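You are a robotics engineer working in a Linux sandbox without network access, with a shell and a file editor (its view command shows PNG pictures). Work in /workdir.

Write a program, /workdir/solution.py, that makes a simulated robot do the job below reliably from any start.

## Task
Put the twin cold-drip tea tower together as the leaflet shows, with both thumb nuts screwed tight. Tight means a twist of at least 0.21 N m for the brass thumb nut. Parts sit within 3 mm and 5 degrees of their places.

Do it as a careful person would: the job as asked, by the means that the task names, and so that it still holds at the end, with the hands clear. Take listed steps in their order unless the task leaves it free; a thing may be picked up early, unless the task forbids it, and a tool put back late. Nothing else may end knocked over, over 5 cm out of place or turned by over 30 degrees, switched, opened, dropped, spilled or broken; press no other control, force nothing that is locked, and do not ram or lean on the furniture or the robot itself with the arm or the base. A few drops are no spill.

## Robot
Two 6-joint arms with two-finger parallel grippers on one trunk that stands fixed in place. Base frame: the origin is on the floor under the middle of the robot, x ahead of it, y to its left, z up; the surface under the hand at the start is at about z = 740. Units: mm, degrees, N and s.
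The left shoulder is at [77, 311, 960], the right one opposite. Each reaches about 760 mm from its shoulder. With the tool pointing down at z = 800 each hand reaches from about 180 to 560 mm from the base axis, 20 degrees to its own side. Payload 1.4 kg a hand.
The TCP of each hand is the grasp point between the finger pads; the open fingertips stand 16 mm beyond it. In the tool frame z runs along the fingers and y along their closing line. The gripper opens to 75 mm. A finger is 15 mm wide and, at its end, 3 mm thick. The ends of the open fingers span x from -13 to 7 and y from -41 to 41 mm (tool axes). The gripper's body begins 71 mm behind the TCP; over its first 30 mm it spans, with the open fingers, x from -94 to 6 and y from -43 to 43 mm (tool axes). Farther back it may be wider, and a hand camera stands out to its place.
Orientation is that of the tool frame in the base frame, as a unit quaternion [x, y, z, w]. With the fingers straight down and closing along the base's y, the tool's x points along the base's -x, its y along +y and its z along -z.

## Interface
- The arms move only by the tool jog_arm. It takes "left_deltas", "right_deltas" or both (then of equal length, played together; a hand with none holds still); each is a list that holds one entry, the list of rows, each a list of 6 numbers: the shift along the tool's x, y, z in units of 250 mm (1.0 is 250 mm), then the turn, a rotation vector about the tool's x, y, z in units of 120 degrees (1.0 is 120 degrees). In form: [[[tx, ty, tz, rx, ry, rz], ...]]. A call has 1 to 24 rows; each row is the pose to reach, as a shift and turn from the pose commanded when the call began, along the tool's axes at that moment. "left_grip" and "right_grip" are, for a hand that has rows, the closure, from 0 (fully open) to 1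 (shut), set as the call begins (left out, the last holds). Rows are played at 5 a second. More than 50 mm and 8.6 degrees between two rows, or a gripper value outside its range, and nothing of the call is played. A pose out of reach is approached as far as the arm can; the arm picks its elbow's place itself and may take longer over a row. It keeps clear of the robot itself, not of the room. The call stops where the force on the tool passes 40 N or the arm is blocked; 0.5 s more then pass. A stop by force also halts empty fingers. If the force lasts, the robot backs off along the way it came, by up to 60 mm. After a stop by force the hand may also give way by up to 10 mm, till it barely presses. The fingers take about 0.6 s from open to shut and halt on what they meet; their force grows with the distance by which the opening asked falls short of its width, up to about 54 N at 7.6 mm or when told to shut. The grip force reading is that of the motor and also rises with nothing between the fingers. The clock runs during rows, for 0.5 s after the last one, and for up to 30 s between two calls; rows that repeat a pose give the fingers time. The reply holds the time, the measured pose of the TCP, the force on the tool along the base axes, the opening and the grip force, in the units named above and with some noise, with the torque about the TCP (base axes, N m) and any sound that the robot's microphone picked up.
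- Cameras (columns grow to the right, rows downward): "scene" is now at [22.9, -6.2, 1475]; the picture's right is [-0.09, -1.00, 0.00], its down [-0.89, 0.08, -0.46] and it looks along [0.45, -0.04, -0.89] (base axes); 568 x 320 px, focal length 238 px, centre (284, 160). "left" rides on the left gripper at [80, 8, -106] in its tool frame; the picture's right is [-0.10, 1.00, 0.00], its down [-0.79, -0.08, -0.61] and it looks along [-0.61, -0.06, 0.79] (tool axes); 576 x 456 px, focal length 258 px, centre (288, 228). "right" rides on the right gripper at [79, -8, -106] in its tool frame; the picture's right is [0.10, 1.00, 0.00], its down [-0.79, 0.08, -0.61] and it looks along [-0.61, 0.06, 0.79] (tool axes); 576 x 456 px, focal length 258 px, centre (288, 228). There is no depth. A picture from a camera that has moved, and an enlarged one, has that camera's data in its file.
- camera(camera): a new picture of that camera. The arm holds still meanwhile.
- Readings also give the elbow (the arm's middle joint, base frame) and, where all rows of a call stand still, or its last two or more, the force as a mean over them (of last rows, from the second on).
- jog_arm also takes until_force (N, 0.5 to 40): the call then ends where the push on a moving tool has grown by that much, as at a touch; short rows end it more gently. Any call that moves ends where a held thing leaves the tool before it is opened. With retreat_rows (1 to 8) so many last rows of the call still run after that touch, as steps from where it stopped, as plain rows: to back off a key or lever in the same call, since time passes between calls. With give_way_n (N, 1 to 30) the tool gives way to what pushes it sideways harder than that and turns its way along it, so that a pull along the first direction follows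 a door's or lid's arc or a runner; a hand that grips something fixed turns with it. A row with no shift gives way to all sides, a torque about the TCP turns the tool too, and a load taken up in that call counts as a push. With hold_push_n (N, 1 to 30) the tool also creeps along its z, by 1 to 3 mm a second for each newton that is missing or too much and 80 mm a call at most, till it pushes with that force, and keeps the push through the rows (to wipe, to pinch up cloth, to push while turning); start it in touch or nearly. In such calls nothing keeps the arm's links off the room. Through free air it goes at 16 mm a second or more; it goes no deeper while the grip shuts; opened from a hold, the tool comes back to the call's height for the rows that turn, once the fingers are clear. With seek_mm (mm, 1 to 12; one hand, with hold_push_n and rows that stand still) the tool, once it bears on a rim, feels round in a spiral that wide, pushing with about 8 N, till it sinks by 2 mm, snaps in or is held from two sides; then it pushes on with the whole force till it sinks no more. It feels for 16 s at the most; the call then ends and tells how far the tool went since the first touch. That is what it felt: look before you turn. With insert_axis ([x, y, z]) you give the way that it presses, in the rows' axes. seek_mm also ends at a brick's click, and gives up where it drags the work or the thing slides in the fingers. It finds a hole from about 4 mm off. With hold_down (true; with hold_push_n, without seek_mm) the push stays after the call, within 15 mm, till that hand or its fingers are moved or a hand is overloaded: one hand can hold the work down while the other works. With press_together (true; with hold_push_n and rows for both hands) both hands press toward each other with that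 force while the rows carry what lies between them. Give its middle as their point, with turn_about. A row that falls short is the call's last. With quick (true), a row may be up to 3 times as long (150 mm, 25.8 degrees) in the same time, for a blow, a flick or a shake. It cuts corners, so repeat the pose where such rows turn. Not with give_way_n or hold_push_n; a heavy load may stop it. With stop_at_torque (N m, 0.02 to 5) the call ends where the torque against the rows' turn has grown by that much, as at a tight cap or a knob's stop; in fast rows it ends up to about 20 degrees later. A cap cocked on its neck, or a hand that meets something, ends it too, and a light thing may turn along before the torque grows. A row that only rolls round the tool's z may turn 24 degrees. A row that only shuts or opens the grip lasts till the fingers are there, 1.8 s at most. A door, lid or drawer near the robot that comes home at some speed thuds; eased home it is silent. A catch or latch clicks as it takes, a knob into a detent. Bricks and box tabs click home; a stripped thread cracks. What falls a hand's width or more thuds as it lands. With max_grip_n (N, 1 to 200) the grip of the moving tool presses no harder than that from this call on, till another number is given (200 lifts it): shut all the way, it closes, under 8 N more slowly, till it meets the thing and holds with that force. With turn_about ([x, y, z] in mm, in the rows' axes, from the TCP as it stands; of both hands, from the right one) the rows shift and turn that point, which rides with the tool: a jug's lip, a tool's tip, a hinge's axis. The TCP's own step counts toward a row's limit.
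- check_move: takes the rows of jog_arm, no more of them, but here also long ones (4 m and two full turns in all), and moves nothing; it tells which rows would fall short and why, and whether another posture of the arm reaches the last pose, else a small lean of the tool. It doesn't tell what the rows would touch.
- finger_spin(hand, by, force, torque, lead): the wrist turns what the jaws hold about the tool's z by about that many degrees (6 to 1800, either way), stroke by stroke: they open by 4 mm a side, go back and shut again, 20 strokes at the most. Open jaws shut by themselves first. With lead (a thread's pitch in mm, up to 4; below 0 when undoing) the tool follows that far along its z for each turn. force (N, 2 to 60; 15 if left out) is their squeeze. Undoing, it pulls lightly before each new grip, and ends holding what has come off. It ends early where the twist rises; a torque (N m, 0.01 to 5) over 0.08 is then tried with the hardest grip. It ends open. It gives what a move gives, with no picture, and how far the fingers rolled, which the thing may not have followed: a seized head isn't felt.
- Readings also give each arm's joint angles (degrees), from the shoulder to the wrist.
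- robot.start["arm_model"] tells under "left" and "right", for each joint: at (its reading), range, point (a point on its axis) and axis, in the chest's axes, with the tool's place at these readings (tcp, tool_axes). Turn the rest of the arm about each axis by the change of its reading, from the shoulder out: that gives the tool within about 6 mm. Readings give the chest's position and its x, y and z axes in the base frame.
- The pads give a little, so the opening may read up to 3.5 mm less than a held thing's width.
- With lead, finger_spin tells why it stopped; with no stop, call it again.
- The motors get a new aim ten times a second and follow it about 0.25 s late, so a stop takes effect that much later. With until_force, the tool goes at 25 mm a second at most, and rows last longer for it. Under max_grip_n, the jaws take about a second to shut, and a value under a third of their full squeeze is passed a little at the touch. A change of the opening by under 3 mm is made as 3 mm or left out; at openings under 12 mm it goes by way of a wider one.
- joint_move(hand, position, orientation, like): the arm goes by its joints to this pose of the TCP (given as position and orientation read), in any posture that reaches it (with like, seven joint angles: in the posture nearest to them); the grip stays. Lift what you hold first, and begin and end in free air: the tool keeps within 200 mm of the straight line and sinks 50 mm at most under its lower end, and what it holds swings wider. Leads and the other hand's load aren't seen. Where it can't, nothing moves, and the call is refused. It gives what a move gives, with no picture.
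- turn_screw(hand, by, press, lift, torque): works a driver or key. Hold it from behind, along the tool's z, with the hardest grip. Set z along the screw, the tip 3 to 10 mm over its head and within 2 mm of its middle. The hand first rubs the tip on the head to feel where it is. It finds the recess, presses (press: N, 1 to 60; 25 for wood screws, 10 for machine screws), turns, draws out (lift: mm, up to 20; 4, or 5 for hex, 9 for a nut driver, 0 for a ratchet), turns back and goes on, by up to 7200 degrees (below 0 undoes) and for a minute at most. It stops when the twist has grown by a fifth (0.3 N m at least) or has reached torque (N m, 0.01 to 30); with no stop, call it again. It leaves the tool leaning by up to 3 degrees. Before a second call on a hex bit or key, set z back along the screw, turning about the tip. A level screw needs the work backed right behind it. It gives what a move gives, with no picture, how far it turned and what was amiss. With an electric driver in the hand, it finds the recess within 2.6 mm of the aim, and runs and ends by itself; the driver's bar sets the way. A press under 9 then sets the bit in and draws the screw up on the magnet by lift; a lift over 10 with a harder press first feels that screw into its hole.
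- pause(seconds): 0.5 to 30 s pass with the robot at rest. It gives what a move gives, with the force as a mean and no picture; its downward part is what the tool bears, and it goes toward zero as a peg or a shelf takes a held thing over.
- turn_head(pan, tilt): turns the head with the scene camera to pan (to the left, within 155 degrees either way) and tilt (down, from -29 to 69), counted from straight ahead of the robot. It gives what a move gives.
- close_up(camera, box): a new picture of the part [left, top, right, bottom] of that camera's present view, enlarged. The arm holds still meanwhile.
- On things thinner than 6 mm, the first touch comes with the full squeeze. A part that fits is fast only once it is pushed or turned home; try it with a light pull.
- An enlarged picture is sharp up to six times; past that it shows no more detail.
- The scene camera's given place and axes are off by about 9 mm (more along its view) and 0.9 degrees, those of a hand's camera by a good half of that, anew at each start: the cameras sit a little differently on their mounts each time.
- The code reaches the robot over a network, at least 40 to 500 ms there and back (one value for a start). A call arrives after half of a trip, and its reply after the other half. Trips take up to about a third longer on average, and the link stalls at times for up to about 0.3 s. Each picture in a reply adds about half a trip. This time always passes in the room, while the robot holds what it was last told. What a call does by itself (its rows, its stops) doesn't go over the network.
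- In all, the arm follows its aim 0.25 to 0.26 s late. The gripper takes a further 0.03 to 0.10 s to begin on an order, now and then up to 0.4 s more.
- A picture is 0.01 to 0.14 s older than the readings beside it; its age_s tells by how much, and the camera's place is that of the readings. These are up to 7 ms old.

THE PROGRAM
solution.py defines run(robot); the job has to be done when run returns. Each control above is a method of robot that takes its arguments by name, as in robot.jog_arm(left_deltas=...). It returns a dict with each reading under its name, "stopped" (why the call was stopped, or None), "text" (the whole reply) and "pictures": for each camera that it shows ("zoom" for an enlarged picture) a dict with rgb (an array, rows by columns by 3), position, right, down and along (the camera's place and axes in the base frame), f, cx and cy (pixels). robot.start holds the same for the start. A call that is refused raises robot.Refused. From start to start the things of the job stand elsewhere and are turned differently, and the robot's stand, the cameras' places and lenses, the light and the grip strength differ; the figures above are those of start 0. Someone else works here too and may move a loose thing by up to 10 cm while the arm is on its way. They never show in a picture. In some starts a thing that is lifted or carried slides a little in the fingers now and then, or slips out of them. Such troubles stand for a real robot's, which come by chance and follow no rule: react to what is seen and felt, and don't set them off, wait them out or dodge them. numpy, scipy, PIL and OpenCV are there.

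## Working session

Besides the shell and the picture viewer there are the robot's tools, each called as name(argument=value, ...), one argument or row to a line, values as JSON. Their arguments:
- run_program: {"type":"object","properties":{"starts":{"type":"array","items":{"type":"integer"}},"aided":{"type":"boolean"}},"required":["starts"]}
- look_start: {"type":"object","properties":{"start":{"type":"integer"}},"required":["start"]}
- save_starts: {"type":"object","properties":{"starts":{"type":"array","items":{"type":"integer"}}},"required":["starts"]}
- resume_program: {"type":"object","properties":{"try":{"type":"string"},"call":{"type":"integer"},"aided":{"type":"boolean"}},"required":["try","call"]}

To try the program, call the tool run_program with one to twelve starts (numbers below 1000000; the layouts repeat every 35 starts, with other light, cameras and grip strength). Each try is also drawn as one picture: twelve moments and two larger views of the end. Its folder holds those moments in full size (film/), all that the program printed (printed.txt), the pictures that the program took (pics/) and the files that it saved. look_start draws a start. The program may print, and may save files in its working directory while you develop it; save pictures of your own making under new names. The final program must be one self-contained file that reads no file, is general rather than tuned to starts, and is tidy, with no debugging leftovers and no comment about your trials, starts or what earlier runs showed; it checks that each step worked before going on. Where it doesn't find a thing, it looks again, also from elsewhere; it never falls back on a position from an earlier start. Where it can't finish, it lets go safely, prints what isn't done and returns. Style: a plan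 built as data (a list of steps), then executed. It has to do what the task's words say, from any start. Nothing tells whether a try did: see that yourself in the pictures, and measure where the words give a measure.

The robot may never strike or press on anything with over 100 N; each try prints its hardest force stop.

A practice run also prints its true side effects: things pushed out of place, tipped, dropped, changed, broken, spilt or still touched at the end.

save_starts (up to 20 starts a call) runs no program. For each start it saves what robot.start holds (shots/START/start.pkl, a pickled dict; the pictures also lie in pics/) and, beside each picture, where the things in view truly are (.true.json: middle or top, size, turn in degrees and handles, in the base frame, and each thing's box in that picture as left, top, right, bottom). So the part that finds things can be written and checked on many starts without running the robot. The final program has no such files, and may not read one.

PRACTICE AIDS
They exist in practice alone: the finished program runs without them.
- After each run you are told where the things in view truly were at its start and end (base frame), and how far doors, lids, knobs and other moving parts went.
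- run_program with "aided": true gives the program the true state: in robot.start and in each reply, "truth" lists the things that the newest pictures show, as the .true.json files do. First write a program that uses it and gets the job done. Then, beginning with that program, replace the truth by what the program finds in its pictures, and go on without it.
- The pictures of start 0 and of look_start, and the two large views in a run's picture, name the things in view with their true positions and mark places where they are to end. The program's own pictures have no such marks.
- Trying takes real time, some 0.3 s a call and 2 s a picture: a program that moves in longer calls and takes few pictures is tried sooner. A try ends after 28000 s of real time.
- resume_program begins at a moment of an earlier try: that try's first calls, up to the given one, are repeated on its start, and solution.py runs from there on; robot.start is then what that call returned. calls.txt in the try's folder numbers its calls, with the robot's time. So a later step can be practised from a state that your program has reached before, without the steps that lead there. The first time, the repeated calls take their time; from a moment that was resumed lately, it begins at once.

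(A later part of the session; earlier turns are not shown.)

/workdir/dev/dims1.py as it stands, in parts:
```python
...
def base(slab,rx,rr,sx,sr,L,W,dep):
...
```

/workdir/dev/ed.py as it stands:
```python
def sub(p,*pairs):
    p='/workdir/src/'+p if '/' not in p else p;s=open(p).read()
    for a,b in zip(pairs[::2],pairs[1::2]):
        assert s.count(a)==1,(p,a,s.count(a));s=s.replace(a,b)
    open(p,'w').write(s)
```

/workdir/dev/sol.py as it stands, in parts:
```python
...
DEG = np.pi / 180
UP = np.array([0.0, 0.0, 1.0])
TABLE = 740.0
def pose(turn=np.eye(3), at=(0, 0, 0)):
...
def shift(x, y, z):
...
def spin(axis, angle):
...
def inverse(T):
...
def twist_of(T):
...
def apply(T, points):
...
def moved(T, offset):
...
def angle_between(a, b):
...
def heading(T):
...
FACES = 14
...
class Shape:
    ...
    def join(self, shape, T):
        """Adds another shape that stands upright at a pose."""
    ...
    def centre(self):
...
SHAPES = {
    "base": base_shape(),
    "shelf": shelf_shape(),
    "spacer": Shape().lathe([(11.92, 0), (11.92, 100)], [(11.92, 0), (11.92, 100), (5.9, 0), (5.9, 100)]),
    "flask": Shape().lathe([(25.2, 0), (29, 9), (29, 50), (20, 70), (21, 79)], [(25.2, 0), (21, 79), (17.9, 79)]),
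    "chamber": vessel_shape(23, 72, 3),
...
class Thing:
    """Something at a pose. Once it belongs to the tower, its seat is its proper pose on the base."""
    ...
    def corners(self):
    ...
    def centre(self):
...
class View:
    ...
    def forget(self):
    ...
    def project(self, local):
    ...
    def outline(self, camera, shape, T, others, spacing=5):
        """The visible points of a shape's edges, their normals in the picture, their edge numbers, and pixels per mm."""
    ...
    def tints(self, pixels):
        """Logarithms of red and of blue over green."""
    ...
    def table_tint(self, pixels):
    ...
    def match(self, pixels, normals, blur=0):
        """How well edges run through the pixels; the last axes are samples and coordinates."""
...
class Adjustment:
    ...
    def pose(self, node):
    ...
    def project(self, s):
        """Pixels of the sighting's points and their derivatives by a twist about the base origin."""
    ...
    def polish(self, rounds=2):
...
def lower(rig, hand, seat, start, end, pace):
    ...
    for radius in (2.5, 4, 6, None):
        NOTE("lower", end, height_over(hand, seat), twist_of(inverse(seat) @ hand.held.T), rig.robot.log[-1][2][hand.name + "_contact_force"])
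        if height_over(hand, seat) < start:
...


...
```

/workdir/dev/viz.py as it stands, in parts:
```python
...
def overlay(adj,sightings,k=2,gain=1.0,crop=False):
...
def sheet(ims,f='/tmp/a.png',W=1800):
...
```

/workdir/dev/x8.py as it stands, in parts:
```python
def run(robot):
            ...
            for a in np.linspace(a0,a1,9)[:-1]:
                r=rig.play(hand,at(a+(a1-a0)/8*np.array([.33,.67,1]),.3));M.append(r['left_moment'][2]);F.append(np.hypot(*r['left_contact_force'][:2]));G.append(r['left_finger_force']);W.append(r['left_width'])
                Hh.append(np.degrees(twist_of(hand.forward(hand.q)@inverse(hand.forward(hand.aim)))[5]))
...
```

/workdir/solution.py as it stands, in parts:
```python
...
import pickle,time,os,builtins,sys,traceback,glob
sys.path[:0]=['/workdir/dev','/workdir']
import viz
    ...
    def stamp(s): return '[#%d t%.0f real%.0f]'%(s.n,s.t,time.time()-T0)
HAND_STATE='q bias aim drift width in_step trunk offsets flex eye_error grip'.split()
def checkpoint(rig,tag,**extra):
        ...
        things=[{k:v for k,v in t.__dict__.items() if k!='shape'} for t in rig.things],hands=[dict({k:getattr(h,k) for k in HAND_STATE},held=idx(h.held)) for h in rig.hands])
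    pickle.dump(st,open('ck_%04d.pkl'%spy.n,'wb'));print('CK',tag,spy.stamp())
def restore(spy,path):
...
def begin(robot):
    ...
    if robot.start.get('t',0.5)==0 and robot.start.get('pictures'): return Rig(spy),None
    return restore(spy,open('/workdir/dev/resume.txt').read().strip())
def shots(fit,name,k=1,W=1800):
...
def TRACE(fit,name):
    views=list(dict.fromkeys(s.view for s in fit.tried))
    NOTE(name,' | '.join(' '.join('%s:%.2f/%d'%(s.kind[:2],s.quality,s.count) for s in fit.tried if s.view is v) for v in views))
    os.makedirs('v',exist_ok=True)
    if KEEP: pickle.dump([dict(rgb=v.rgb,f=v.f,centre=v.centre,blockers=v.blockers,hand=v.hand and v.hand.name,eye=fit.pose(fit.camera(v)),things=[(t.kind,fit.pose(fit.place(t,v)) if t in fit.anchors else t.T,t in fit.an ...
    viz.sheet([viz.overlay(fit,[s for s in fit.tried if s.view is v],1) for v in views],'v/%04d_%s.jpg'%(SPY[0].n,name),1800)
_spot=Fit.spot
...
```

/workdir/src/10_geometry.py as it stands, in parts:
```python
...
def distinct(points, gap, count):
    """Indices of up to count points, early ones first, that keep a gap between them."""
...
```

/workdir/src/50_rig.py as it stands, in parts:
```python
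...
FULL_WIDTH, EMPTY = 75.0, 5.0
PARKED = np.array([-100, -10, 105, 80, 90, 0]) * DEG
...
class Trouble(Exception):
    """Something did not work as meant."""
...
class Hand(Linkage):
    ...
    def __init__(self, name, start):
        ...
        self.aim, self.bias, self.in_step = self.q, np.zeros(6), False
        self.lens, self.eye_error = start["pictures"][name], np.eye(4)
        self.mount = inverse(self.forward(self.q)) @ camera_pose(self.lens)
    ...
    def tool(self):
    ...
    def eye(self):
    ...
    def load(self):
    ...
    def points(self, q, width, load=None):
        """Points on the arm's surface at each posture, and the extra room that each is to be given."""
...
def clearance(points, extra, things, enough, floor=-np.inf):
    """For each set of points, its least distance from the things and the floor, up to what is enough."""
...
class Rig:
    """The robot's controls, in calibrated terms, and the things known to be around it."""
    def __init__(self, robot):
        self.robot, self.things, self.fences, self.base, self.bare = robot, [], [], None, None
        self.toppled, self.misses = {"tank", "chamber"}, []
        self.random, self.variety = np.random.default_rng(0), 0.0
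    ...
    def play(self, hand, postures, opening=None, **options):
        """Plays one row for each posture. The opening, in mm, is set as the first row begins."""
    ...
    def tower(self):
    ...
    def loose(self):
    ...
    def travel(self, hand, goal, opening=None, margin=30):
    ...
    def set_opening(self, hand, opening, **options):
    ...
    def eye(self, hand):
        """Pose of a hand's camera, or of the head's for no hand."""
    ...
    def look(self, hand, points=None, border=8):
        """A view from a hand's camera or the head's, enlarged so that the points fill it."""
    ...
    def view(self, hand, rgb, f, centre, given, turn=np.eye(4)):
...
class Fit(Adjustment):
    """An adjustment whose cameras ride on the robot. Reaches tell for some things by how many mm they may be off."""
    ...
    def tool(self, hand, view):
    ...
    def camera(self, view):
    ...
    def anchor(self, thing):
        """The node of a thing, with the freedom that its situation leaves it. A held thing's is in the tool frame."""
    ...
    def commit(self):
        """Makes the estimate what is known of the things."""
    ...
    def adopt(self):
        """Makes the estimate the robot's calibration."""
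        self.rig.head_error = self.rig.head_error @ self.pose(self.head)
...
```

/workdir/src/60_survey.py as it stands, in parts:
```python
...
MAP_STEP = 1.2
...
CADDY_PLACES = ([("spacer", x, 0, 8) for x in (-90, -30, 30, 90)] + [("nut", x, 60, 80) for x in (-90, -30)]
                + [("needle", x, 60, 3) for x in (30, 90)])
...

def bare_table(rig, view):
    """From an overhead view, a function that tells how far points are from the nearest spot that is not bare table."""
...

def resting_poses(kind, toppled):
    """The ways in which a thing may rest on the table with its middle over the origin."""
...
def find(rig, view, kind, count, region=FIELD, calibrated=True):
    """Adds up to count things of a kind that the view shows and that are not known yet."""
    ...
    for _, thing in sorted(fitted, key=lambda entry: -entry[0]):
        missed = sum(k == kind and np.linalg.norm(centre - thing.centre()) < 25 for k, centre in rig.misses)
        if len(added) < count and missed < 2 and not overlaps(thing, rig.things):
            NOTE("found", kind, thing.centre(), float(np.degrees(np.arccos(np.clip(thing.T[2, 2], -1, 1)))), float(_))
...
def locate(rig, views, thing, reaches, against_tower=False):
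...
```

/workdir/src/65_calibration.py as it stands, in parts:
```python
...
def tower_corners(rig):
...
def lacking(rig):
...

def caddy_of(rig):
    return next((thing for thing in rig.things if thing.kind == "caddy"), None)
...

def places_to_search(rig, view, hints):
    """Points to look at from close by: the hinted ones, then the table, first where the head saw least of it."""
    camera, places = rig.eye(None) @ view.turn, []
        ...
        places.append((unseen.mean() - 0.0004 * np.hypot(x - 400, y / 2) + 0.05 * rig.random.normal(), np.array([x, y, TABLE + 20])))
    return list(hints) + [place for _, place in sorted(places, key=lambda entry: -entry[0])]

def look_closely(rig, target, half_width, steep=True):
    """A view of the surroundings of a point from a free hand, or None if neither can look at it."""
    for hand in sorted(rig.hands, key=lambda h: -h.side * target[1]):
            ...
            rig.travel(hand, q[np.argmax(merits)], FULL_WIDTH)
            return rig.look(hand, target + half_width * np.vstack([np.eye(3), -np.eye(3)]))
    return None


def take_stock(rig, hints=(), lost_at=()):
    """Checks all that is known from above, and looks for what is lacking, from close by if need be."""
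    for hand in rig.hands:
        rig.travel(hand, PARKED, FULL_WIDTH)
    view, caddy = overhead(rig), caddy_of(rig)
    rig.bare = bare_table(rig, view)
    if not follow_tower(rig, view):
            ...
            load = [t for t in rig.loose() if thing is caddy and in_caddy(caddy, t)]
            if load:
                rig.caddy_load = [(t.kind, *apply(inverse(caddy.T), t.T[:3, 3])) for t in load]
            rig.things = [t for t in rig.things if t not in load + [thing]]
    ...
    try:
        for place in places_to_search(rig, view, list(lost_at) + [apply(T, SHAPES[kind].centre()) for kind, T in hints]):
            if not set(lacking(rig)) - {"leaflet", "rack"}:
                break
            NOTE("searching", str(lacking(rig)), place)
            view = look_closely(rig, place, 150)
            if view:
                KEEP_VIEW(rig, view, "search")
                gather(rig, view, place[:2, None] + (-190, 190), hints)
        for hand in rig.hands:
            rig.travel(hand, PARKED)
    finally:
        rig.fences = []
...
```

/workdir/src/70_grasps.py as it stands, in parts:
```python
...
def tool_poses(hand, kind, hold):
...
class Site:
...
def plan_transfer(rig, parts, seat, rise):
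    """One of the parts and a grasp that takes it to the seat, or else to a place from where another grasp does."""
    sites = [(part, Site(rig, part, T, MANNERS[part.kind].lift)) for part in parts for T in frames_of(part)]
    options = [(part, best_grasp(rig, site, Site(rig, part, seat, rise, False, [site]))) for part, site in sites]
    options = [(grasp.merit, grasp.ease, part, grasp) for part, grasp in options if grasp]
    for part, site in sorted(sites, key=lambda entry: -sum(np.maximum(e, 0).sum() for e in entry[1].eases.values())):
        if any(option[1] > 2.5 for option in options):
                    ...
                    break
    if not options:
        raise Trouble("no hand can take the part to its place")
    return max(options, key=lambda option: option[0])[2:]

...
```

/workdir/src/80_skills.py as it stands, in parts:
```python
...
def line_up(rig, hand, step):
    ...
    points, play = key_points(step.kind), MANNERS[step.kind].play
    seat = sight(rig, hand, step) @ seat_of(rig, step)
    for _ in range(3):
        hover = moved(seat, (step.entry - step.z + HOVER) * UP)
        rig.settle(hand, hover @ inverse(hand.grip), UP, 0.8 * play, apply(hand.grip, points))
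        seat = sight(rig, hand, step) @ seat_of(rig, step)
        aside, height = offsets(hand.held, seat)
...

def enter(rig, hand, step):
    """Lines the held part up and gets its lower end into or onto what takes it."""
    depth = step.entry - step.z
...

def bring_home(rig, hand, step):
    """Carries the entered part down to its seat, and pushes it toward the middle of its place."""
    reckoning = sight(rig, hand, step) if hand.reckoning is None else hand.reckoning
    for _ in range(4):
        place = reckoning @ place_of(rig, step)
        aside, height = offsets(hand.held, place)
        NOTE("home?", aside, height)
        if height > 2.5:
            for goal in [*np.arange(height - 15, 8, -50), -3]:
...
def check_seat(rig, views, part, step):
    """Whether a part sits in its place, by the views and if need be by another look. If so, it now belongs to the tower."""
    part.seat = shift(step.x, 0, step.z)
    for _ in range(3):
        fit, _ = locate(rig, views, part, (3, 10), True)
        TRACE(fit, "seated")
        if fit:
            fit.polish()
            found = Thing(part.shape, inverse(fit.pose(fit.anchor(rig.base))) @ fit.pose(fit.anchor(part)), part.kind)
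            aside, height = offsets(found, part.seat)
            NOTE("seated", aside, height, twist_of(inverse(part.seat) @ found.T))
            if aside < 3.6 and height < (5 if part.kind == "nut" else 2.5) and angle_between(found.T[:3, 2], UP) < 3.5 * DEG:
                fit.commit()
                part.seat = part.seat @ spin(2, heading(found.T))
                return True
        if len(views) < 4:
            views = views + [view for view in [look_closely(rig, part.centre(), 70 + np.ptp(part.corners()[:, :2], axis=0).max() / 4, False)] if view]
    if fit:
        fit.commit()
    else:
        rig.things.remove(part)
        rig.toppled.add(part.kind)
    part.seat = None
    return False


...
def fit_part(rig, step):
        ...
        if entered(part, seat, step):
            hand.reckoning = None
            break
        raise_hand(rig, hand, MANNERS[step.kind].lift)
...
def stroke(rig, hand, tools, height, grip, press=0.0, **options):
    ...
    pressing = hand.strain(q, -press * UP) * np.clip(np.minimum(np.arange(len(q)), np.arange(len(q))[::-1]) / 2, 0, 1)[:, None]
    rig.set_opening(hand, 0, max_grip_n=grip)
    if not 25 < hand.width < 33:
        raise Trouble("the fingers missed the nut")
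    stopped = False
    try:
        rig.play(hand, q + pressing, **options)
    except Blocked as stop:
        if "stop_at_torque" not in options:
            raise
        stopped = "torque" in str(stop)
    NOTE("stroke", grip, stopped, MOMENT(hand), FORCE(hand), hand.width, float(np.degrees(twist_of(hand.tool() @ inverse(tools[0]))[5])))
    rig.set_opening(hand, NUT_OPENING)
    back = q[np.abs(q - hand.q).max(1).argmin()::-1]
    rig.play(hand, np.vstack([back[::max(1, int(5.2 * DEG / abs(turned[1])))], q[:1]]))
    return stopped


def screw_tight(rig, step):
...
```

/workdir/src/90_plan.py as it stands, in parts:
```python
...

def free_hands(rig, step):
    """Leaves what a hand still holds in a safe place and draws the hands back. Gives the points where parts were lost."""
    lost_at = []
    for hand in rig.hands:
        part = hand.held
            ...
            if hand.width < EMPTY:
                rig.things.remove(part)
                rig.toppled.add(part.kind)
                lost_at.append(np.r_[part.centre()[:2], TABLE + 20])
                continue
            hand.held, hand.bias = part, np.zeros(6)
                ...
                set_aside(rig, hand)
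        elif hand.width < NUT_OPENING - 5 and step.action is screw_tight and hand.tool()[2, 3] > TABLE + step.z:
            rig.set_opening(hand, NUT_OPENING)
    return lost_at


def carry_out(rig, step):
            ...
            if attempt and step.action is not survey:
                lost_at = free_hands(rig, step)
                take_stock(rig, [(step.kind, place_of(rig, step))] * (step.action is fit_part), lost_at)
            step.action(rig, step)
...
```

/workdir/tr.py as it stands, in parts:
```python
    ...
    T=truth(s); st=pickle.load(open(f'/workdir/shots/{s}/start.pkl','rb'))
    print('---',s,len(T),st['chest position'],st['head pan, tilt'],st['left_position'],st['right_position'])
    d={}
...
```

```bash
cd /workdir; python3 - <<'E'
import sys;sys.path[:0]=['dev']
from ed import sub
sub('80_skills.py',
'''        seat = sight(rig, hand, step) @ seat_of(rig, step)
        NOTE("entered?", offsets(hand.held, seat), depth)
        if entered(hand.held, seat, step):
            return
''','''        reckoning = sight(rig, hand, step)
        seat = reckoning @ seat_of(rig, step)
        NOTE("entered?", offsets(hand.held, seat), depth)
        if entered(hand.held, seat, step):
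            return reckoning
''',
'''    """Lines the held part up and gets its lower end into or onto what takes it."""''','''    """Lines the held part up and gets its lower end into or onto what takes it. Gives the arm's reckoning there."""''',
'''def bring_home(rig, hand, step):''','''def bring_home(rig, hand, step, reckoning):''',
'''    reckoning = sight(rig, hand, step) if hand.reckoning is None else hand.reckoning
''','',
'''            hand.reckoning = None
''','''            reckoning = sight(rig, hand, step)
''',
'''            enter(rig, hand, step)
''','''            reckoning = enter(rig, hand, step)
''',
'''    bring_home(rig, hand, step)
''','''    bring_home(rig, hand, step, reckoning)
''',
'''    part.seat = shift(step.x, 0, step.z)
    for _ in range(3):
        fit, _ = locate(rig, views, part, (3, 10), True)
        TRACE(fit, "seated")
        if fit:
            fit.polish()
            found = Thing(part.shape, inverse(fit.pose(fit.anchor(rig.base))) @ fit.pose(fit.anchor(part)), part.kind)
            aside, height = offsets(found, part.seat)
            NOTE("seated", aside, height, twist_of(inverse(part.seat) @ found.T))
            if aside < 3.6 and height < (5 if part.kind == "nut" else 2.5) and angle_between(found.T[:3, 2], UP) < 3.5 * DEG:
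                fit.commit()
                part.seat = part.seat @ spin(2, heading(found.T))
                return True
        if len(views) < 4:
            views = views + [view for view in [look_closely(rig, part.centre(), 70 + np.ptp(part.corners()[:, :2], axis=0).max() / 4, False)] if view]
    if fit:
        fit.commit()
    else:
        rig.things.remove(part)
        rig.toppled.add(part.kind)
    part.seat = None
    return False
''','''    for look in range(3):
        if look or len(views) < 2:
            views = views + look_closely(rig, part.centre(), 60 + np.ptp(part.corners()[:, :2], axis=0).max() / 4, False)
        part.seat = shift(step.x, 0, step.z)
        fit, _ = locate(rig, views, part, (3, 10), True)
        TRACE(fit, "seated")
        if fit:
            fit.polish()
            fit.commit()
            aside, height = offsets(part, place_of(rig, step))
            NOTE("seated", aside, height, twist_of(inverse(place_of(rig, step)) @ part.T))
            if aside < 3.6 and height < (5 if part.kind == "nut" else 2.5) and angle_between(part.T[:3, 2], UP) < 3.5 * DEG:
                part.seat = part.seat @ spin(2, heading(part.T) - heading(rig.base.T))
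                return True
        part.seat = None
    if not fit:
        forget(rig, part)
    return False
''',
'''        rig.things.remove(part)
        rig.misses.append((part.kind, part.centre()))
        rig.toppled.add(part.kind)
''','''        forget(rig, part)
''',
'''        rig.things.remove(part)
        rig.toppled.add(part.kind)
        raise Trouble(f"the fingers missed''','''        forget(rig, part)
        raise Trouble(f"the fingers missed''',
'''    rig.set_opening(hand, 0, max_grip_n=grip)
    if not 25 < hand.width < 33:
        raise Trouble("the fingers missed the nut")
    stopped = False
    try:
        rig.play(hand, q + pressing, **options)
    except Blocked as stop:
        if "stop_at_torque" not in options:
            raise
        stopped = "torque" in str(stop)
    NOTE("stroke", grip, stopped, MOMENT(hand), FORCE(hand), hand.width, float(np.degrees(twist_of(hand.tool() @ inverse(tools[0]))[5])))
    rig.set_opening(hand, NUT_OPENING)
''','''    stopped = False
    try:
        rig.set_opening(hand, 0, max_grip_n=grip)
        if not 25 < hand.width < 33:
            raise Trouble("the fingers missed the nut")
        rig.play(hand, q + pressing, **options)
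    except Blocked as stop:
        if "stop_at_torque" not in options:
            raise
        stopped = "torque" in str(stop)
    finally:
        NOTE("stroke", grip, stopped, MOMENT(hand), FORCE(hand), hand.width, float(np.degrees(twist_of(hand.tool() @ inverse(tools[0]))[5])))
        rig.set_opening(hand, NUT_OPENING)
''')
sub('90_plan.py','''Gives the points where parts were lost."""
    lost_at = []
''','''"""
''','draws the hands back. """','."""' ,'''                rig.things.remove(part)
                rig.toppled.add(part.kind)
                lost_at.append(np.r_[part.centre()[:2], TABLE + 20])
''','''                part.T = moved(part.T, (TABLE + 20 - part.centre()[2]) * UP)
                forget(rig, part)
''','''        elif hand.width < NUT_OPENING - 5 and step.action is screw_tight and hand.tool()[2, 3] > TABLE + step.z:
            rig.set_opening(hand, NUT_OPENING)
    return lost_at
''','','lost_at = free_hands(rig, step)','free_hands(rig, step)',', lost_at)',')','in a safe place and .','in a safe place.')
sub('65_calibration.py',
'def take_stock(rig, hints=(), lost_at=()):','def take_stock(rig, hints=()):',
'rig.travel(hand, PARKED, FULL_WIDTH)\n    view, caddy','rig.travel(hand, PARKED)\n    view, caddy',
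'rig.bare = bare_table(rig, view)','rig.bare = BareTable(rig, view)',
'''            if load:
''','''            if thing is caddy:
''',
'''        for place in places_to_search(rig, view, list(lost_at) + [apply(T, SHAPES[kind].centre()) for kind, T in hints]):
''','''        last_seen = [centre for kind, centre in rig.misses[-1:] if kind in lacking(rig)]
        for place in last_seen + [apply(T, SHAPES[kind].centre()) for kind, T in hints] + places_to_search(rig, view):
''',
'''            view = look_closely(rig, place, 150)
            if view:
''','''            for view in look_closely(rig, place, 150):
''',
'''def places_to_search(rig, view, hints):
    """Points to look at from close by: the hinted ones, then the table, first where the head saw least of it."""''','''def places_to_search(rig, view):
    """Points all over the table, first those around which the head saw least."""''',
'return list(hints) + [place','return [place',
'''or None if neither can look at it.''','''in a list that is empty if neither can look at it.''',
'''            return rig.look(hand, target + half_width * np.vstack([np.eye(3), -np.eye(3)]))
    return None''','''            return [rig.look(hand, target + half_width * np.vstack([np.eye(3), -np.eye(3)]))]
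    return []''',
'''def caddy_of(rig):''','''def forget(rig, part):
    """Gives a part up as lost; it may now lie anyhow."""
    rig.things.remove(part)
    rig.misses.append((part.kind, part.centre()))
    rig.toppled.add(part.kind)


def caddy_of(rig):''')
sub('50_rig.py','self.toppled, self.misses = {"tank", "chamber"}, []','self.toppled, self.misses, self.caddy_load = {"tank", "chamber"}, [], []')
s=open('src/60_survey.py').read()
a=s.index('def bare_table');b=s.index('def resting_poses')
s=s[:a]+'''class BareTable:
    """Tells from an overhead view how far points are from the nearest spot that is not bare table."""

    def __init__(self, rig, view):
        pixels = np.stack(np.meshgrid(*map(np.arange, view.size)), -1)
        strays = np.abs(cv2.blur(view.tints(pixels), (5, 5)) - view.table_tint(pixels[::9, ::9].reshape(-1, 2))).max(2)
        self.distances = MAP_STEP * cv2.distanceTransform((strays < 0.13).astype(np.uint8), cv2.DIST_L2, 3)
        self.corner = (rig.eye(None) @ view.turn)[:2, 3] + MAP_STEP * view.centre[::-1]

    def __call__(self, points):
        cells = np.clip((self.corner - points[..., :2]) / MAP_STEP, 0, np.array(self.distances.shape) - 1).astype(int)
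        return self.distances[cells[..., 0], cells[..., 1]]


'''+s[b:]
open('src/60_survey.py','w').write(s)
sub('60_survey.py','''        missed = sum(k == kind and np.linalg.norm(centre - thing.centre()) < 25 for k, centre in rig.misses)
        if len(added) < count and missed < 2''','''        missed = sum(k == kind and np.linalg.norm(centre - thing.centre()) < 25 for k, centre in rig.misses)
        if len(added) < count and missed % 3 < 2''')
E
cat > dev/harness.py <<'E'
import pickle,time,os,builtins,sys,traceback,glob,resource
sys.path[:0]=['/workdir/dev','/workdir']
import viz
np.set_printoptions(precision=2,suppress=True,linewidth=200)
_f=open('out.txt','w');T0=time.time();cv2.setNumThreads(1)
def print(*a): builtins.print(*a,file=_f,flush=True)
class Spy:
    def __init__(s,robot): s.r=robot;s.start=robot.start;s.Refused=robot.Refused;s.log=[('start',{},s.strip(robot.start))];s.n=0;s.t=robot.start.get('t',0);s.seen=[];s.tf=open('truth.txt','w');s.truths(robot.start);s.last=robot.start
    def strip(s,r):
        d=dict(r); d['pictures']={k:{a:b for a,b in v.items() if a!='rgb'} for k,v in r.get('pictures',{}).items()}; return d
    def truths(s,r):
        for t in r.get('truth') or []:
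            if not any(o['name']==t['name'] and np.linalg.norm(np.subtract(o['centre'],t['centre']))<1.5 for o in s.seen):
                s.seen.append(t);builtins.print('#%d'%s.n,t['name'],t['centre'],t.get('yaw'),t.get('tilt'),file=s.tf,flush=True)
    def __getattr__(s,name):
        def f(**kw):
            s.n+=1;r=getattr(s.r,name)(**kw);s.log.append((name,{k:np.float32(v) if k.endswith('deltas') else v for k,v in kw.items()},s.strip(r)));s.t=r.get('t',s.t);s.truths(r)
            if 'left_moment' in r: s.last=r
            if r.get('stopped'): print('   STOP',s.n,name,r['stopped'])
            extra=r.get('text','');extra=extra[extra.find('head pan'):].split('\n')[1:] if name=='jog_arm' else []
            if extra: print('   TEXT',s.n,extra)
            return r
        return f
    def save(s): pickle.dump(s.log,open('log.pkl','wb'))
    def stamp(s): return '[#%d t%.0f real%.0f cpu%.0f %dMB]'%(s.n,s.t,time.time()-T0,time.process_time(),resource.getrusage(resource.RUSAGE_SELF).ru_maxrss/1024)
HAND_STATE='q bias aim drift width in_step trunk offsets flex eye_error grip'.split()
RIG_STATE='head_lens head_error toppled misses caddy_load'.split()
def checkpoint(rig,tag,**extra):
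    spy=rig.robot;idx=lambda t:rig.things.index(t) if t in rig.things else None
    st=dict(start=spy.start,t=spy.t,n=spy.n,base=idx(rig.base),extra=extra,bare=rig.bare and dict(corner=rig.bare.corner,distances=np.minimum(rig.bare.distances,255).astype(np.uint8)),**{k:getattr(rig,k) for k in RIG_STATE},
        things=[{k:v for k,v in t.__dict__.items() if k!='shape'} for t in rig.things],hands=[dict({k:getattr(h,k) for k in HAND_STATE},held=idx(h.held)) for h in rig.hands])
    pickle.dump(st,open('ck_%04d.pkl'%spy.n,'wb'));print('CK',tag,spy.stamp())
def restore(spy,path):
    st=pickle.load(open(path,'rb'));spy.start=st['start'];spy.n=st['n'];rig=Rig(spy)
    for k in RIG_STATE:
        if k in st: setattr(rig,k,st[k])
    if st.get('bare'): rig.bare=BareTable.__new__(BareTable);rig.bare.__dict__.update(st['bare']);rig.bare.distances=np.float32(rig.bare.distances)
    for d in st['things']:
        t=Thing(SHAPES[d['kind']],d['T'],d['kind']);t.__dict__.update(d);rig.things.append(t)
    rig.base=rig.things[st['base']]
    for h,d in zip(rig.hands,st['hands']): h.__dict__.update(d);h.held=None if d['held'] is None else rig.things[d['held']]
    return rig,st['extra']
SPY=[None]
def begin(robot):
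    spy=SPY[0]=Spy(robot)
    if robot.start.get('t',0.5)==0 and robot.start.get('pictures'): return Rig(spy),{}
    return restore(spy,open('/workdir/dev/resume.txt').read().strip())
def fmt(a):
    if isinstance(a,np.ndarray) and a.shape==(6,): a=a/[1,1,1,DEG,DEG,DEG]
    if isinstance(a,(list,tuple,np.ndarray)) and len(a) and not isinstance(a[0],str): return str(np.round(np.array(a,float),2).tolist()).replace(', ',' ').replace('.0 ',' ').replace('.0]',']')
    return '%.2f'%a if isinstance(a,float) else str(a)
def NOTE(*a): print('  #%d'%SPY[0].n,*map(fmt,a))
def FORCE(h): return SPY[0].last[h.name+'_contact_force']
def MOMENT(h): return SPY[0].last[h.name+'_moment']
def packed(rig,v,eye,things): return dict(jpg=cv2.imencode('.jpg',v.rgb[:,:,::-1],[1,97,cv2.IMWRITE_JPEG_SAMPLING_FACTOR,cv2.IMWRITE_JPEG_SAMPLING_FACTOR_444])[1],f=v.f,centre=v.centre,blockers=v.blockers,hand=v.hand and v.hand.name,eye=eye,things=things,given=v.given,turn=v.turn,stances=[v.stances[h] for h in rig.hands])
def KEEP_VIEW(rig,v,name):
    os.makedirs('v',exist_ok=True);n='v/%04d_%s'%(SPY[0].n,name)
    pickle.dump([packed(rig,v,rig.eye(v.hand)@v.turn,[(t.kind,t.T,False) for t in rig.things])],open(n+'.pkl','wb'))
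    I=np.ascontiguousarray((255*(v.rgb/255.)**.8).astype(np.uint8));cam=rig.eye(v.hand)@v.turn
    for t in rig.things:
        P=v.outline(cam,t.shape,t.T,np.zeros((0,FACES,4)),7)[0]
        for p in v.project(apply(inverse(cam)@t.T,P)): cv2.circle(I,(int(p[0]*16),int(p[1]*16)),12,(255,0,255),-1,cv2.LINE_AA,4)
    cv2.imwrite(n+'.jpg',I[:,:,::-1])
def TRACE(fit,name):
    if fit is None: return
    views=list(dict.fromkeys(s.view for s in fit.tried))
    NOTE(name,' | '.join(' '.join('%s:%.2f/%d'%(s.kind[:2],s.quality,s.count) for s in fit.tried if s.view is v) for v in views))
    os.makedirs('v',exist_ok=True)
    pickle.dump([packed(fit.rig,v,fit.pose(fit.camera(v)),[(t.kind,fit.pose(fit.place(t,v)) if t in fit.anchors else t.T,t in fit.anchors) for t in fit.rig.things]) for v in views],open('v/%04d_%s.pkl'%(SPY[0].n,name),'wb'))
    viz.sheet([viz.overlay(fit,[s for s in fit.tried if s.view is v],1) for v in views[(name=='calibration'):]],'v/%04d_%s.jpg'%(SPY[0].n,name),1800)
_spot=Fit.spot
def spot(self,view,thing,**k):
    s=_spot(self,view,thing,**k);s.kind=thing.kind;self.__dict__.setdefault('tried',[]).append(s);return s
Fit.spot=spot
_st=Fit.spot_tower
def spot_tower(self,view,*a,**k):
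    s=_st(self,view,*a,**k);s.kind='TW';self.__dict__.setdefault('tried',[]).append(s);return s
Fit.spot_tower=spot_tower
_gather=gather
def gather(rig,view,*a,**k):
    _gather(rig,view,*a,**k);KEEP_VIEW(rig,view,'search' if view.hand else 'map')
def run(robot):
    rig,extra=begin(robot);spy=rig.robot
    try:
        for k in range(extra.get('step',0),LAST):
            print('STEP',k,PLAN[k])
            if not carry_out(rig,PLAN[k]):
                print('GAVE UP');free_hands(rig,PLAN[k]);break
            checkpoint(rig,'done %d'%k,step=k+1)
        else: print('FINISHED')
        for h in rig.hands: rig.travel(h,PARKED)
        KEEP_VIEW(rig,rig.look(None,tower_corners(rig),10),'end')
    except Exception: print(traceback.format_exc())
    finally: spy.save();print('END',spy.stamp())
LAST=len(PLAN)
E
sed -i '/KEEP_VIEW(rig, view, "search")/d' src/65_calibration.py
cat > build.py <<'E'
import glob,sys,re
src=''.join(open(f).read() for f in sorted(glob.glob('/workdir/src/*.py')))
clean=''.join(l for l in src.splitlines(True) if not re.match(r'\s*(NOTE|TRACE|KEEP_VIEW)\(',l))
open('/workdir/dev/sol.py','w').write(clean)
if sys.argv[1:]==['final']: open('/workdir/solution.py','w').write(clean)
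elif len(sys.argv)>1: open('/workdir/solution.py','w').write(src+''.join('\n\n'+open(f).read() for f in sys.argv[1:]))
E
cat > dev/t_plan.py <<'E'
import sys,pickle,time;sys.path[:0]=['/workdir/dev','/workdir']
from sol import *
from tr import truth
np.set_printoptions(precision=1,suppress=True,linewidth=170)
def world(s):
    st=pickle.load(open(f'/workdir/shots/{s}/start.pkl','rb'))
    class R: start=st
    rig=Rig(R);out=[]
    for t in truth(s):
        k=t['name'].split()[-1]
        if k=='needle': continue
        if t['tilt']==0 or k=='shelf': out.append(Thing(SHAPES[k],shift(*t['centre'][:2],t['centre'][2]-t['size'][2]/2)@spin(2,t['yaw']*DEG),k))
    sp=[t for t in out if t.kind=='spacer'];C=pose(sp[0].T[:3,:3],np.mean([t.T[:3,3] for t in sp],0)-8*UP)
    out+=[Thing(SHAPES['caddy'],C,'caddy')]+[Thing(SHAPES[k],C@shift(*p),k) for k,*p in CADDY_PLACES if k!='spacer']
    rig.things=out;rig.base=b=[t for t in out if t.kind=='base'][0];b.seat=np.eye(4);b.T=b.T@spin(2,np.pi*(b.T[0,0]>0))
    old=[Thing(t.shape,t.T) for t in out]
    rig.bare=lambda p:clearance((p*(1,1,0)+(TABLE+15)*UP).reshape(-1,1,3),np.zeros(1),old,60).reshape(p.shape[:-1])
    for h in rig.hands: h.q=h.aim=PARKED
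    return rig
def pitch(T): return np.degrees(np.arctan2(np.hypot(*T[:2,2]),-T[2,2]))*np.sign(-T[2,0])
if __name__=='__main__':
  for s in map(int,sys.argv[1:]):
    rig=world(s);o=[];t0=time.time()
    for st in PLAN[1:]:
        seat=shift(st.x,0,st.z);T=rig.base.T@seat
        if st.action is screw_tight:
            n=built(rig,'nut',st);n.seat=seat;n.T=T
            try: h,tools,w=plan_stroke(rig,n,NUT_OPENING);o.append('S:%s%d/%d'%(h.name[0],pitch(tools[0]),5*len(tools)-5))
            except Trouble: o.append('S:XXXX')
            continue
        c=[t for t in rig.loose() if t.kind==st.kind];keep=None
        if not c: c=[Thing(SHAPES[st.kind],shift(380,-380 if st.kind!='shelf' else 300,740 if st.kind!='shelf' else 752)@spin(2,np.pi/2),st.kind)];keep=rig.things;rig.things=rig.tower()+c
        p=c[0];w=st.kind[:2]
        try:
            for _ in range(3):
                p,g=plan_transfer(rig,c,T,st.entry-st.z+18);c=[p]
                w+=':%s%d%s/%.0f'%(g.hand.name[0],round(pitch(g.place)),'@%d'%round(abs(g.place[0,3]),-1) if st.kind=='shelf' else '',g.ease);p.T=g.target
                if g.target is T: break
        except Trouble: w+=':XXXX'
        o.append(w);p.T=T;p.seat=seat
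        if keep: rig.things=keep+[p]
    print(s,rig.base.T[:2,3].astype(int),round(heading(rig.base.T)/DEG),' '.join(o),'%.0fs'%(time.time()-t0),flush=True)
E
python3 build.py; export OPENBLAS_NUM_THREADS=1; python3 dev/t_plan.py 2 17
```

```text
2 [368 -29] -125 sp:l60/5 sp:l60/5 fl:l40/12 fl:r0/12 sh:r56@130/11 ch:r40/12 ch:r10/12 fi:r30/12 fi:r-30/11 sp:l40/5 sp:l40/5 sh:XXXX nu:l80/11 nu:l80/11 S:r50/110 S:l50/110 ta:r40/12 ta:r40/12 li:r-30/10:r50/5 li:r50/5 ne:l80/11 ne:l80/11 55s
17 [458   9] 93 sp:l60/5 sp:l60/5 fl:l50/12 fl:r40/12 sh:l48@80/11 ch:r50/12 ch:r50/12 fi:r30/12 fi:r40/12 sp:l60/5 sp:l30/5 sh:r52@30/12 nu:l80/11 nu:l80/11 S:r49/110 S:l50/110 ta:r40/12 ta:l40/12 li:l50/5 li:r50/5 ne:l80/11 ne:l80/11 42s
```

```bash
cd /workdir; export OPENBLAS_NUM_THREADS=1; (python3 dev/t_plan.py 0 1 3 4 5 6 7 8 9 10 11 12 13 14 15 16 > /tmp/p1.txt 2>&1 &) ; cat > /tmp/d.py <<'E'
import sys;sys.path[:0]=['/workdir/dev']
from t_plan import *
rig=world(2)
for t in rig.things: print(t.kind,t.T[:3,3],round(heading(t.T)/DEG))
for p in [t for t in rig.things if t.kind=='shelf']:
    s=Site(rig,p,p.T,40)
    for (h,hold),e in s.eases.items():
        H=tool_poses(h,'shelf',hold)[0][:,0];print(h.name,hold,[(int(pitch(T)),int(T[0,3]),int(x)) for T,x in zip(H,e.max(1)) if x>0][::4])
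p=[t for t in rig.things if t.kind=='shelf'][0]
s=Site(rig,p,rig.base.T@shift(0,0,234),48,False)
for (h,hold),e in s.eases.items():
    H=tool_poses(h,'shelf',hold)[0][:,0];print(h.name,hold,[(int(pitch(T)),int(T[0,3]),int(x)) for T,x in zip(H,e.max(1)) if x>0][::2])
print(len(free_places(rig,p)))
E
python3 /tmp/d.py
```

```text
base [368. -29. 740.] -125
shelf [192. 308. 752.] -91
shelf [282. 306. 752.] -91
spacer [401. 388. 748.] -80
spacer [421. 270. 748.] -80
flask [ 279.  -241.   739.5] -101
chamber [ 535. -348.  740.] 141
filter [ 202. -215.  740.] -171
tank [ 411. -227.  746.] -89
lid [ 192.  -341.   739.5] 24
spacer [411. 329. 748.] -80
spacer [432. 211. 748.] -80
flask [ 303.  -343.   739.5] 149
chamber [ 418. -591.  740.] -43
filter [ 306. -470.  740.] 9
caddy [416.2 299.5 740. ] -80
nut [459.7 398.6 820. ] -80
nut [470.1 339.5 820. ] -80
needle [480.5 280.4 743. ] -80
needle [491.  221.3 743. ] -80
left Hold(height=9, width=56, depth=6) [(-40, 68, 6), (-31, 83, 8)]
left Hold(height=14, width=56, depth=6) [(-40, 68, 1), (-27, 82, 7)]
right Hold(height=9, width=56, depth=6) []
right Hold(height=14, width=56, depth=6) []
left Hold(height=9, width=56, depth=6) [(-31, -117, 3), (-15, -119, 12), (0, -121, 9), (-27, -57, 10), (-11, -58, 12), (4, -60, 12), (20, -62, 7), (-27, -27, 10), (-11, -28, 12), (4, -30, 12), (20, -32, 11), (-31, 3, 3), (-15, 1, 12), (0, 0, 12), (16, -1, 12), (32, -3, 11), (-31, 33, 4), (-15, 31, 12), (0, 30, 12), (16, 28, 12), (32, 26, 11), (48, 25, 3), (-27, 52, 11), (-11, 51, 12), (4, 49, 12), (20, 47, 12), (36, 46, 11), (-40, 68, 6), (-24, 67, 12), (-8, 65, 12), (8, 64, 12), (24, 62, 12), (40, 61, 11), (-35, 83, 8), (-19, 82, 12), (-3, 80, 12), (11, 78, 12), (27, 77, 12), (44, 75, 11)]
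left Hold(height=14, width=56, depth=6) [(-35, -117, 0), (-19, -118, 12), (-3, -120, 11), (-35, -56, 0), (-19, -57, 12), (-3, -59, 12), (11, -61, 11), (27, -62, 0), (-24, -27, 12), (-8, -29, 12), (8, -30, 12), (24, -32, 11), (-31, 3, 8), (-15, 1, 12), (0, 0, 12), (16, -1, 12), (32, -3, 11), (-35, 33, 4), (-19, 32, 12), (-3, 30, 12), (11, 28, 12), (27, 27, 12), (44, 25, 8), (-31, 53, 11), (-15, 51, 12), (0, 50, 12), (16, 48, 12), (32, 46, 12), (48, 45, 10), (-27, 67, 12), (-11, 66, 12), (4, 64, 12), (20, 62, 12), (36, 61, 12), (-40, 83, 8), (-24, 82, 12), (-8, 80, 12), (8, 79, 12), (24, 77, 12), (40, 76, 12)]
right Hold(height=9, width=56, depth=6) [(16, -122, 12), (32, -124, 12), (48, -125, 12), (32, -63, 12), (48, -64, 12), (40, -33, 12), (56, -34, 12), (48, 25, 5)]
right Hold(height=14, width=56, depth=6) [(16, -122, 12), (32, -124, 12), (48, -125, 12), (27, -62, 11), (44, -64, 12), (59, -65, 6), (48, -34, 12), (40, -3, 2), (48, 25, 5)]
left Hold(height=9, width=56, depth=6) []
left Hold(height=14, width=56, depth=6) []
right Hold(height=9, width=56, depth=6) [(11, -122, 2), (20, -123, 10), (27, -123, 12), (36, -124, 12), (44, -125, 12), (52, -125, 12), (59, -126, 12), (16, -61, 5), (24, -62, 12), (32, -63, 12), (40, -63, 12), (48, -64, 12), (56, -64, 12), (64, -65, 9), (20, -32, 10), (27, -32, 12), (36, -33, 12), (44, -34, 12), (52, -34, 12), (59, -35, 11), (16, -1, 0), (24, -2, 12), (32, -3, 12), (40, -3, 12), (48, -4, 12), (24, 27, 12), (32, 26, 12), (40, 26, 12), (48, 25, 1), (27, 47, 12), (36, 46, 12), (44, 45, 4), (27, 62, 12), (36, 61, 12), (44, 60, 9), (27, 77, 12), (36, 76, 12), (44, 75, 12)]
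right Hold(height=14, width=56, depth=6) [(11, -122, 1), (20, -123, 9), (27, -123, 12), (36, -124, 12), (44, -125, 12), (52, -125, 12), (59, -126, 12), (16, -61, 4), (24, -62, 12), (32, -63, 12), (40, -63, 12), (48, -64, 12), (56, -64, 12), (64, -65, 12), (20, -32, 8), (27, -32, 12), (36, -33, 12), (44, -34, 12), (52, -34, 12), (59, -35, 12), (20, -2, 6), (27, -2, 12), (36, -3, 12), (44, -4, 12), (52, -4, 12), (24, 27, 11), (32, 26, 12), (40, 26, 12), (48, 25, 1), (27, 47, 12), (36, 46, 12), (44, 45, 9), (24, 62, 5), (32, 61, 12), (40, 61, 12), (48, 60, 8), (32, 76, 12), (40, 76, 12), (48, 75, 11)]
660
```

```bash
cd /workdir; export OPENBLAS_NUM_THREADS=1; cat > /tmp/d.py <<'E'
import sys;sys.path[:0]=['/workdir/dev']
from t_plan import *
rig=world(2)
p,p2=[t for t in rig.things if t.kind=='shelf'];rig.things=[t for t in rig.things if t is not p2 and t.kind not in('spacer','flask','chamber','filter')]
site=Site(rig,p,p.T,40);goal=Site(rig,p,rig.base.T@shift(0,0,234),48,False);places=free_places(rig,p)
axes = places[:, :3, 0] * places[:, :1, 0]
for T in places[distinct(np.c_[places[:, :3, 3], 350 * axes], 110, 45)]:
    halt = Site(rig, p, T, 40, True, [site, goal]);legs = best_grasp(rig, site, halt), best_grasp(rig, halt, goal)
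    print(T[:2,3],round(heading(T)/DEG),[l and round(l.ease) for l in legs],end='; ')
E
python3 /tmp/d.py; cat /tmp/p1.txt
```

```text
[ 570. -125.] 75 [None, 8]; [ 570. -200.] 135 [None, 8]; [ 595. -150.] 105 [None, None]; [ 595. -150.] 165 [None, 8]; [570. -50.] 60 [None, 8]; [595. -75.] 30 [None, 8]; [595.  25.] 75 [None, 8]; [595. -50.] 90 [None, 6]; [595. 400.] 105 [None, None]; [ 545. -475.] 165 [None, 8]; [ 495. -175.] 90 [None, 7]; [595. 150.] 90 [None, None]; [ 520. -250.] 45 [None, 7]; [595. 475.] 90 [None, None]; [595. 475.] 120 [None, None]; [ 595. -450.] 30 [None, 8]; [ 495. -475.] 135 [None, 8]; [ 595. -150.] 45 [None, 8]; [595. 275.] 105 [6, None]; [595.  25.] 45 [None, 8]; [270.  75.] 45 [None, 7]; [ 470. -300.] 60 [None, 8]; [ 595. -475.] 60 [None, None]; [ 595. -275.] 120 [None, 8]; [595.  25.] 105 [None, None]; [ 595. -150.] 15 [None, 7]; [495. -75.] 45 [None, 7]; [ 595. -225.] 30 [None, 8]; [ 520. -450.] 15 [None, 8]; [595. 100.] 60 [None, 8]; [ 420. -350.] 45 [None, 8]; [595. 225.] 75 [None, 4]; [595. -75.] 0 [None, 8]; [ 470. -300.] 15 [None, 7]; [ 470. -425.] 105 [None, 8]; [595. 175.] 45 [None, None]; [ 595. -300.] 150 [None, 7]; [ 420. -350.] 135 [None, 8]; [ 445. -375.] 75 [None, 8]; [ 595. -275.] 0 [None, 8]; [ 395. -450.] 60 [None, 8]; [595. -75.] 120 [None, None]; [595.  50.] 135 [None, None]; [595. 150.] 15 [None, None]; [595. 475.] 150 [1, None]; 
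```

```bash
cd /workdir; python3 - <<'E'
import sys;sys.path[:0]=['dev']
from ed import sub
sub('70_grasps.py','''                    break
    if not options:''','''                    break
            elif legs[0] and legs[0].ease > 2 and np.linalg.norm(T[:3, 3] - site.T[:3, 3]) > 60:
                detours.append((legs[0].merit - 0.1 * np.hypot(T[0, 3] - 400, T[1, 3]), legs[0].ease, part, legs[0]))
    if not options + detours:''',
'''    options = [(grasp.merit, grasp.ease, part, grasp) for part, grasp in options if grasp]
''','''    options, detours = [(grasp.merit, grasp.ease, part, grasp) for part, grasp in options if grasp], []
''','return max(options, key=lambda option: option[0])[2:]','return max(options or detours, key=lambda option: option[0])[2:]',
'''or else to a place from where another grasp does."""''','''or else to a handier place on the table."""''')
sub('80_skills.py','''    for _ in range(3):
        seat = seat_of(rig, step)
        part, grasp''','''    for _ in range(4):
        seat = seat_of(rig, step)
        part, grasp''')
E
python3 build.py dev/harness.py; python3 -m pyflakes solution.py 2>&1 | head; cat /tmp/p1.txt
```

```text
python3.13: No module named pyflakes
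0 [440  -2] 140 sp:r60/5 sp:l60/5 fl:r60/12 fl:r40/12 sh:l48@80/12 ch:r60/12 ch:r50/12 fi:r30/12 fi:l20/12 sp:l60/5 sp:l30/5 sh:l40@60/11 nu:l80/11 nu:l80/11 S:r50/110 S:r49/110 ta:r40/12 ta:r40/12 li:l50/5 li:r50/5 ne:l80/11 ne:l80/11 44s
```

```bash
cd /workdir; cat > dev/undef.py <<'E'
import symtable,builtins,sys,ast
src=open(sys.argv[1]).read();top=symtable.symtable(src,'x','exec');G={s.get_name() for s in top.get_symbols() if s.is_assigned() or s.is_imported() or s.is_namespace()}
used=set()
def walk(t):
    for s in t.get_symbols():
        if s.is_referenced() and (s.is_global() or t is top):
            used.add(s.get_name())
            if s.get_name() not in G and not hasattr(builtins,s.get_name()): print('undefined',s.get_name(),'in',t.get_name())
        if t is not top and t.get_type()=='function' and s.is_local() and s.is_assigned() and not s.is_referenced() and s.get_name()!='_' and not any(s.get_name() in [x.get_name() for x in c.get_symbols()] for c in t.get_children()): print('unused',s.get_name(),'in',t.get_name())
    for c in t.get_children(): walk(c)
walk(top);print('never used:',G-used)
attrs={n.attr for n in ast.walk(ast.parse(src)) if isinstance(n,ast.Attribute) and isinstance(n.ctx,ast.Load)}
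print('methods never used:',[f.name for c in ast.parse(src).body if isinstance(c,ast.ClassDef) for f in c.body if isinstance(f,ast.FunctionDef) and f.name not in attrs and not f.name.startswith('__')])
E
python3 dev/undef.py dev/sol.py; pkill -f t_plan
```

```text
unused angles in steps
unused frames in points
unused local in clearance
unused marks in rows_along
unused shape in resting_poses
unused lift in resting_poses
unused likeness in scan
unused kinds in lacking
unused caddy in gather
unused things in look_closely
unused ring in look_closely
unused way in ease_of_leaving
unused points in confirm
unused height in line_up
never used: {'run'}
methods never used: ['doubt']
```

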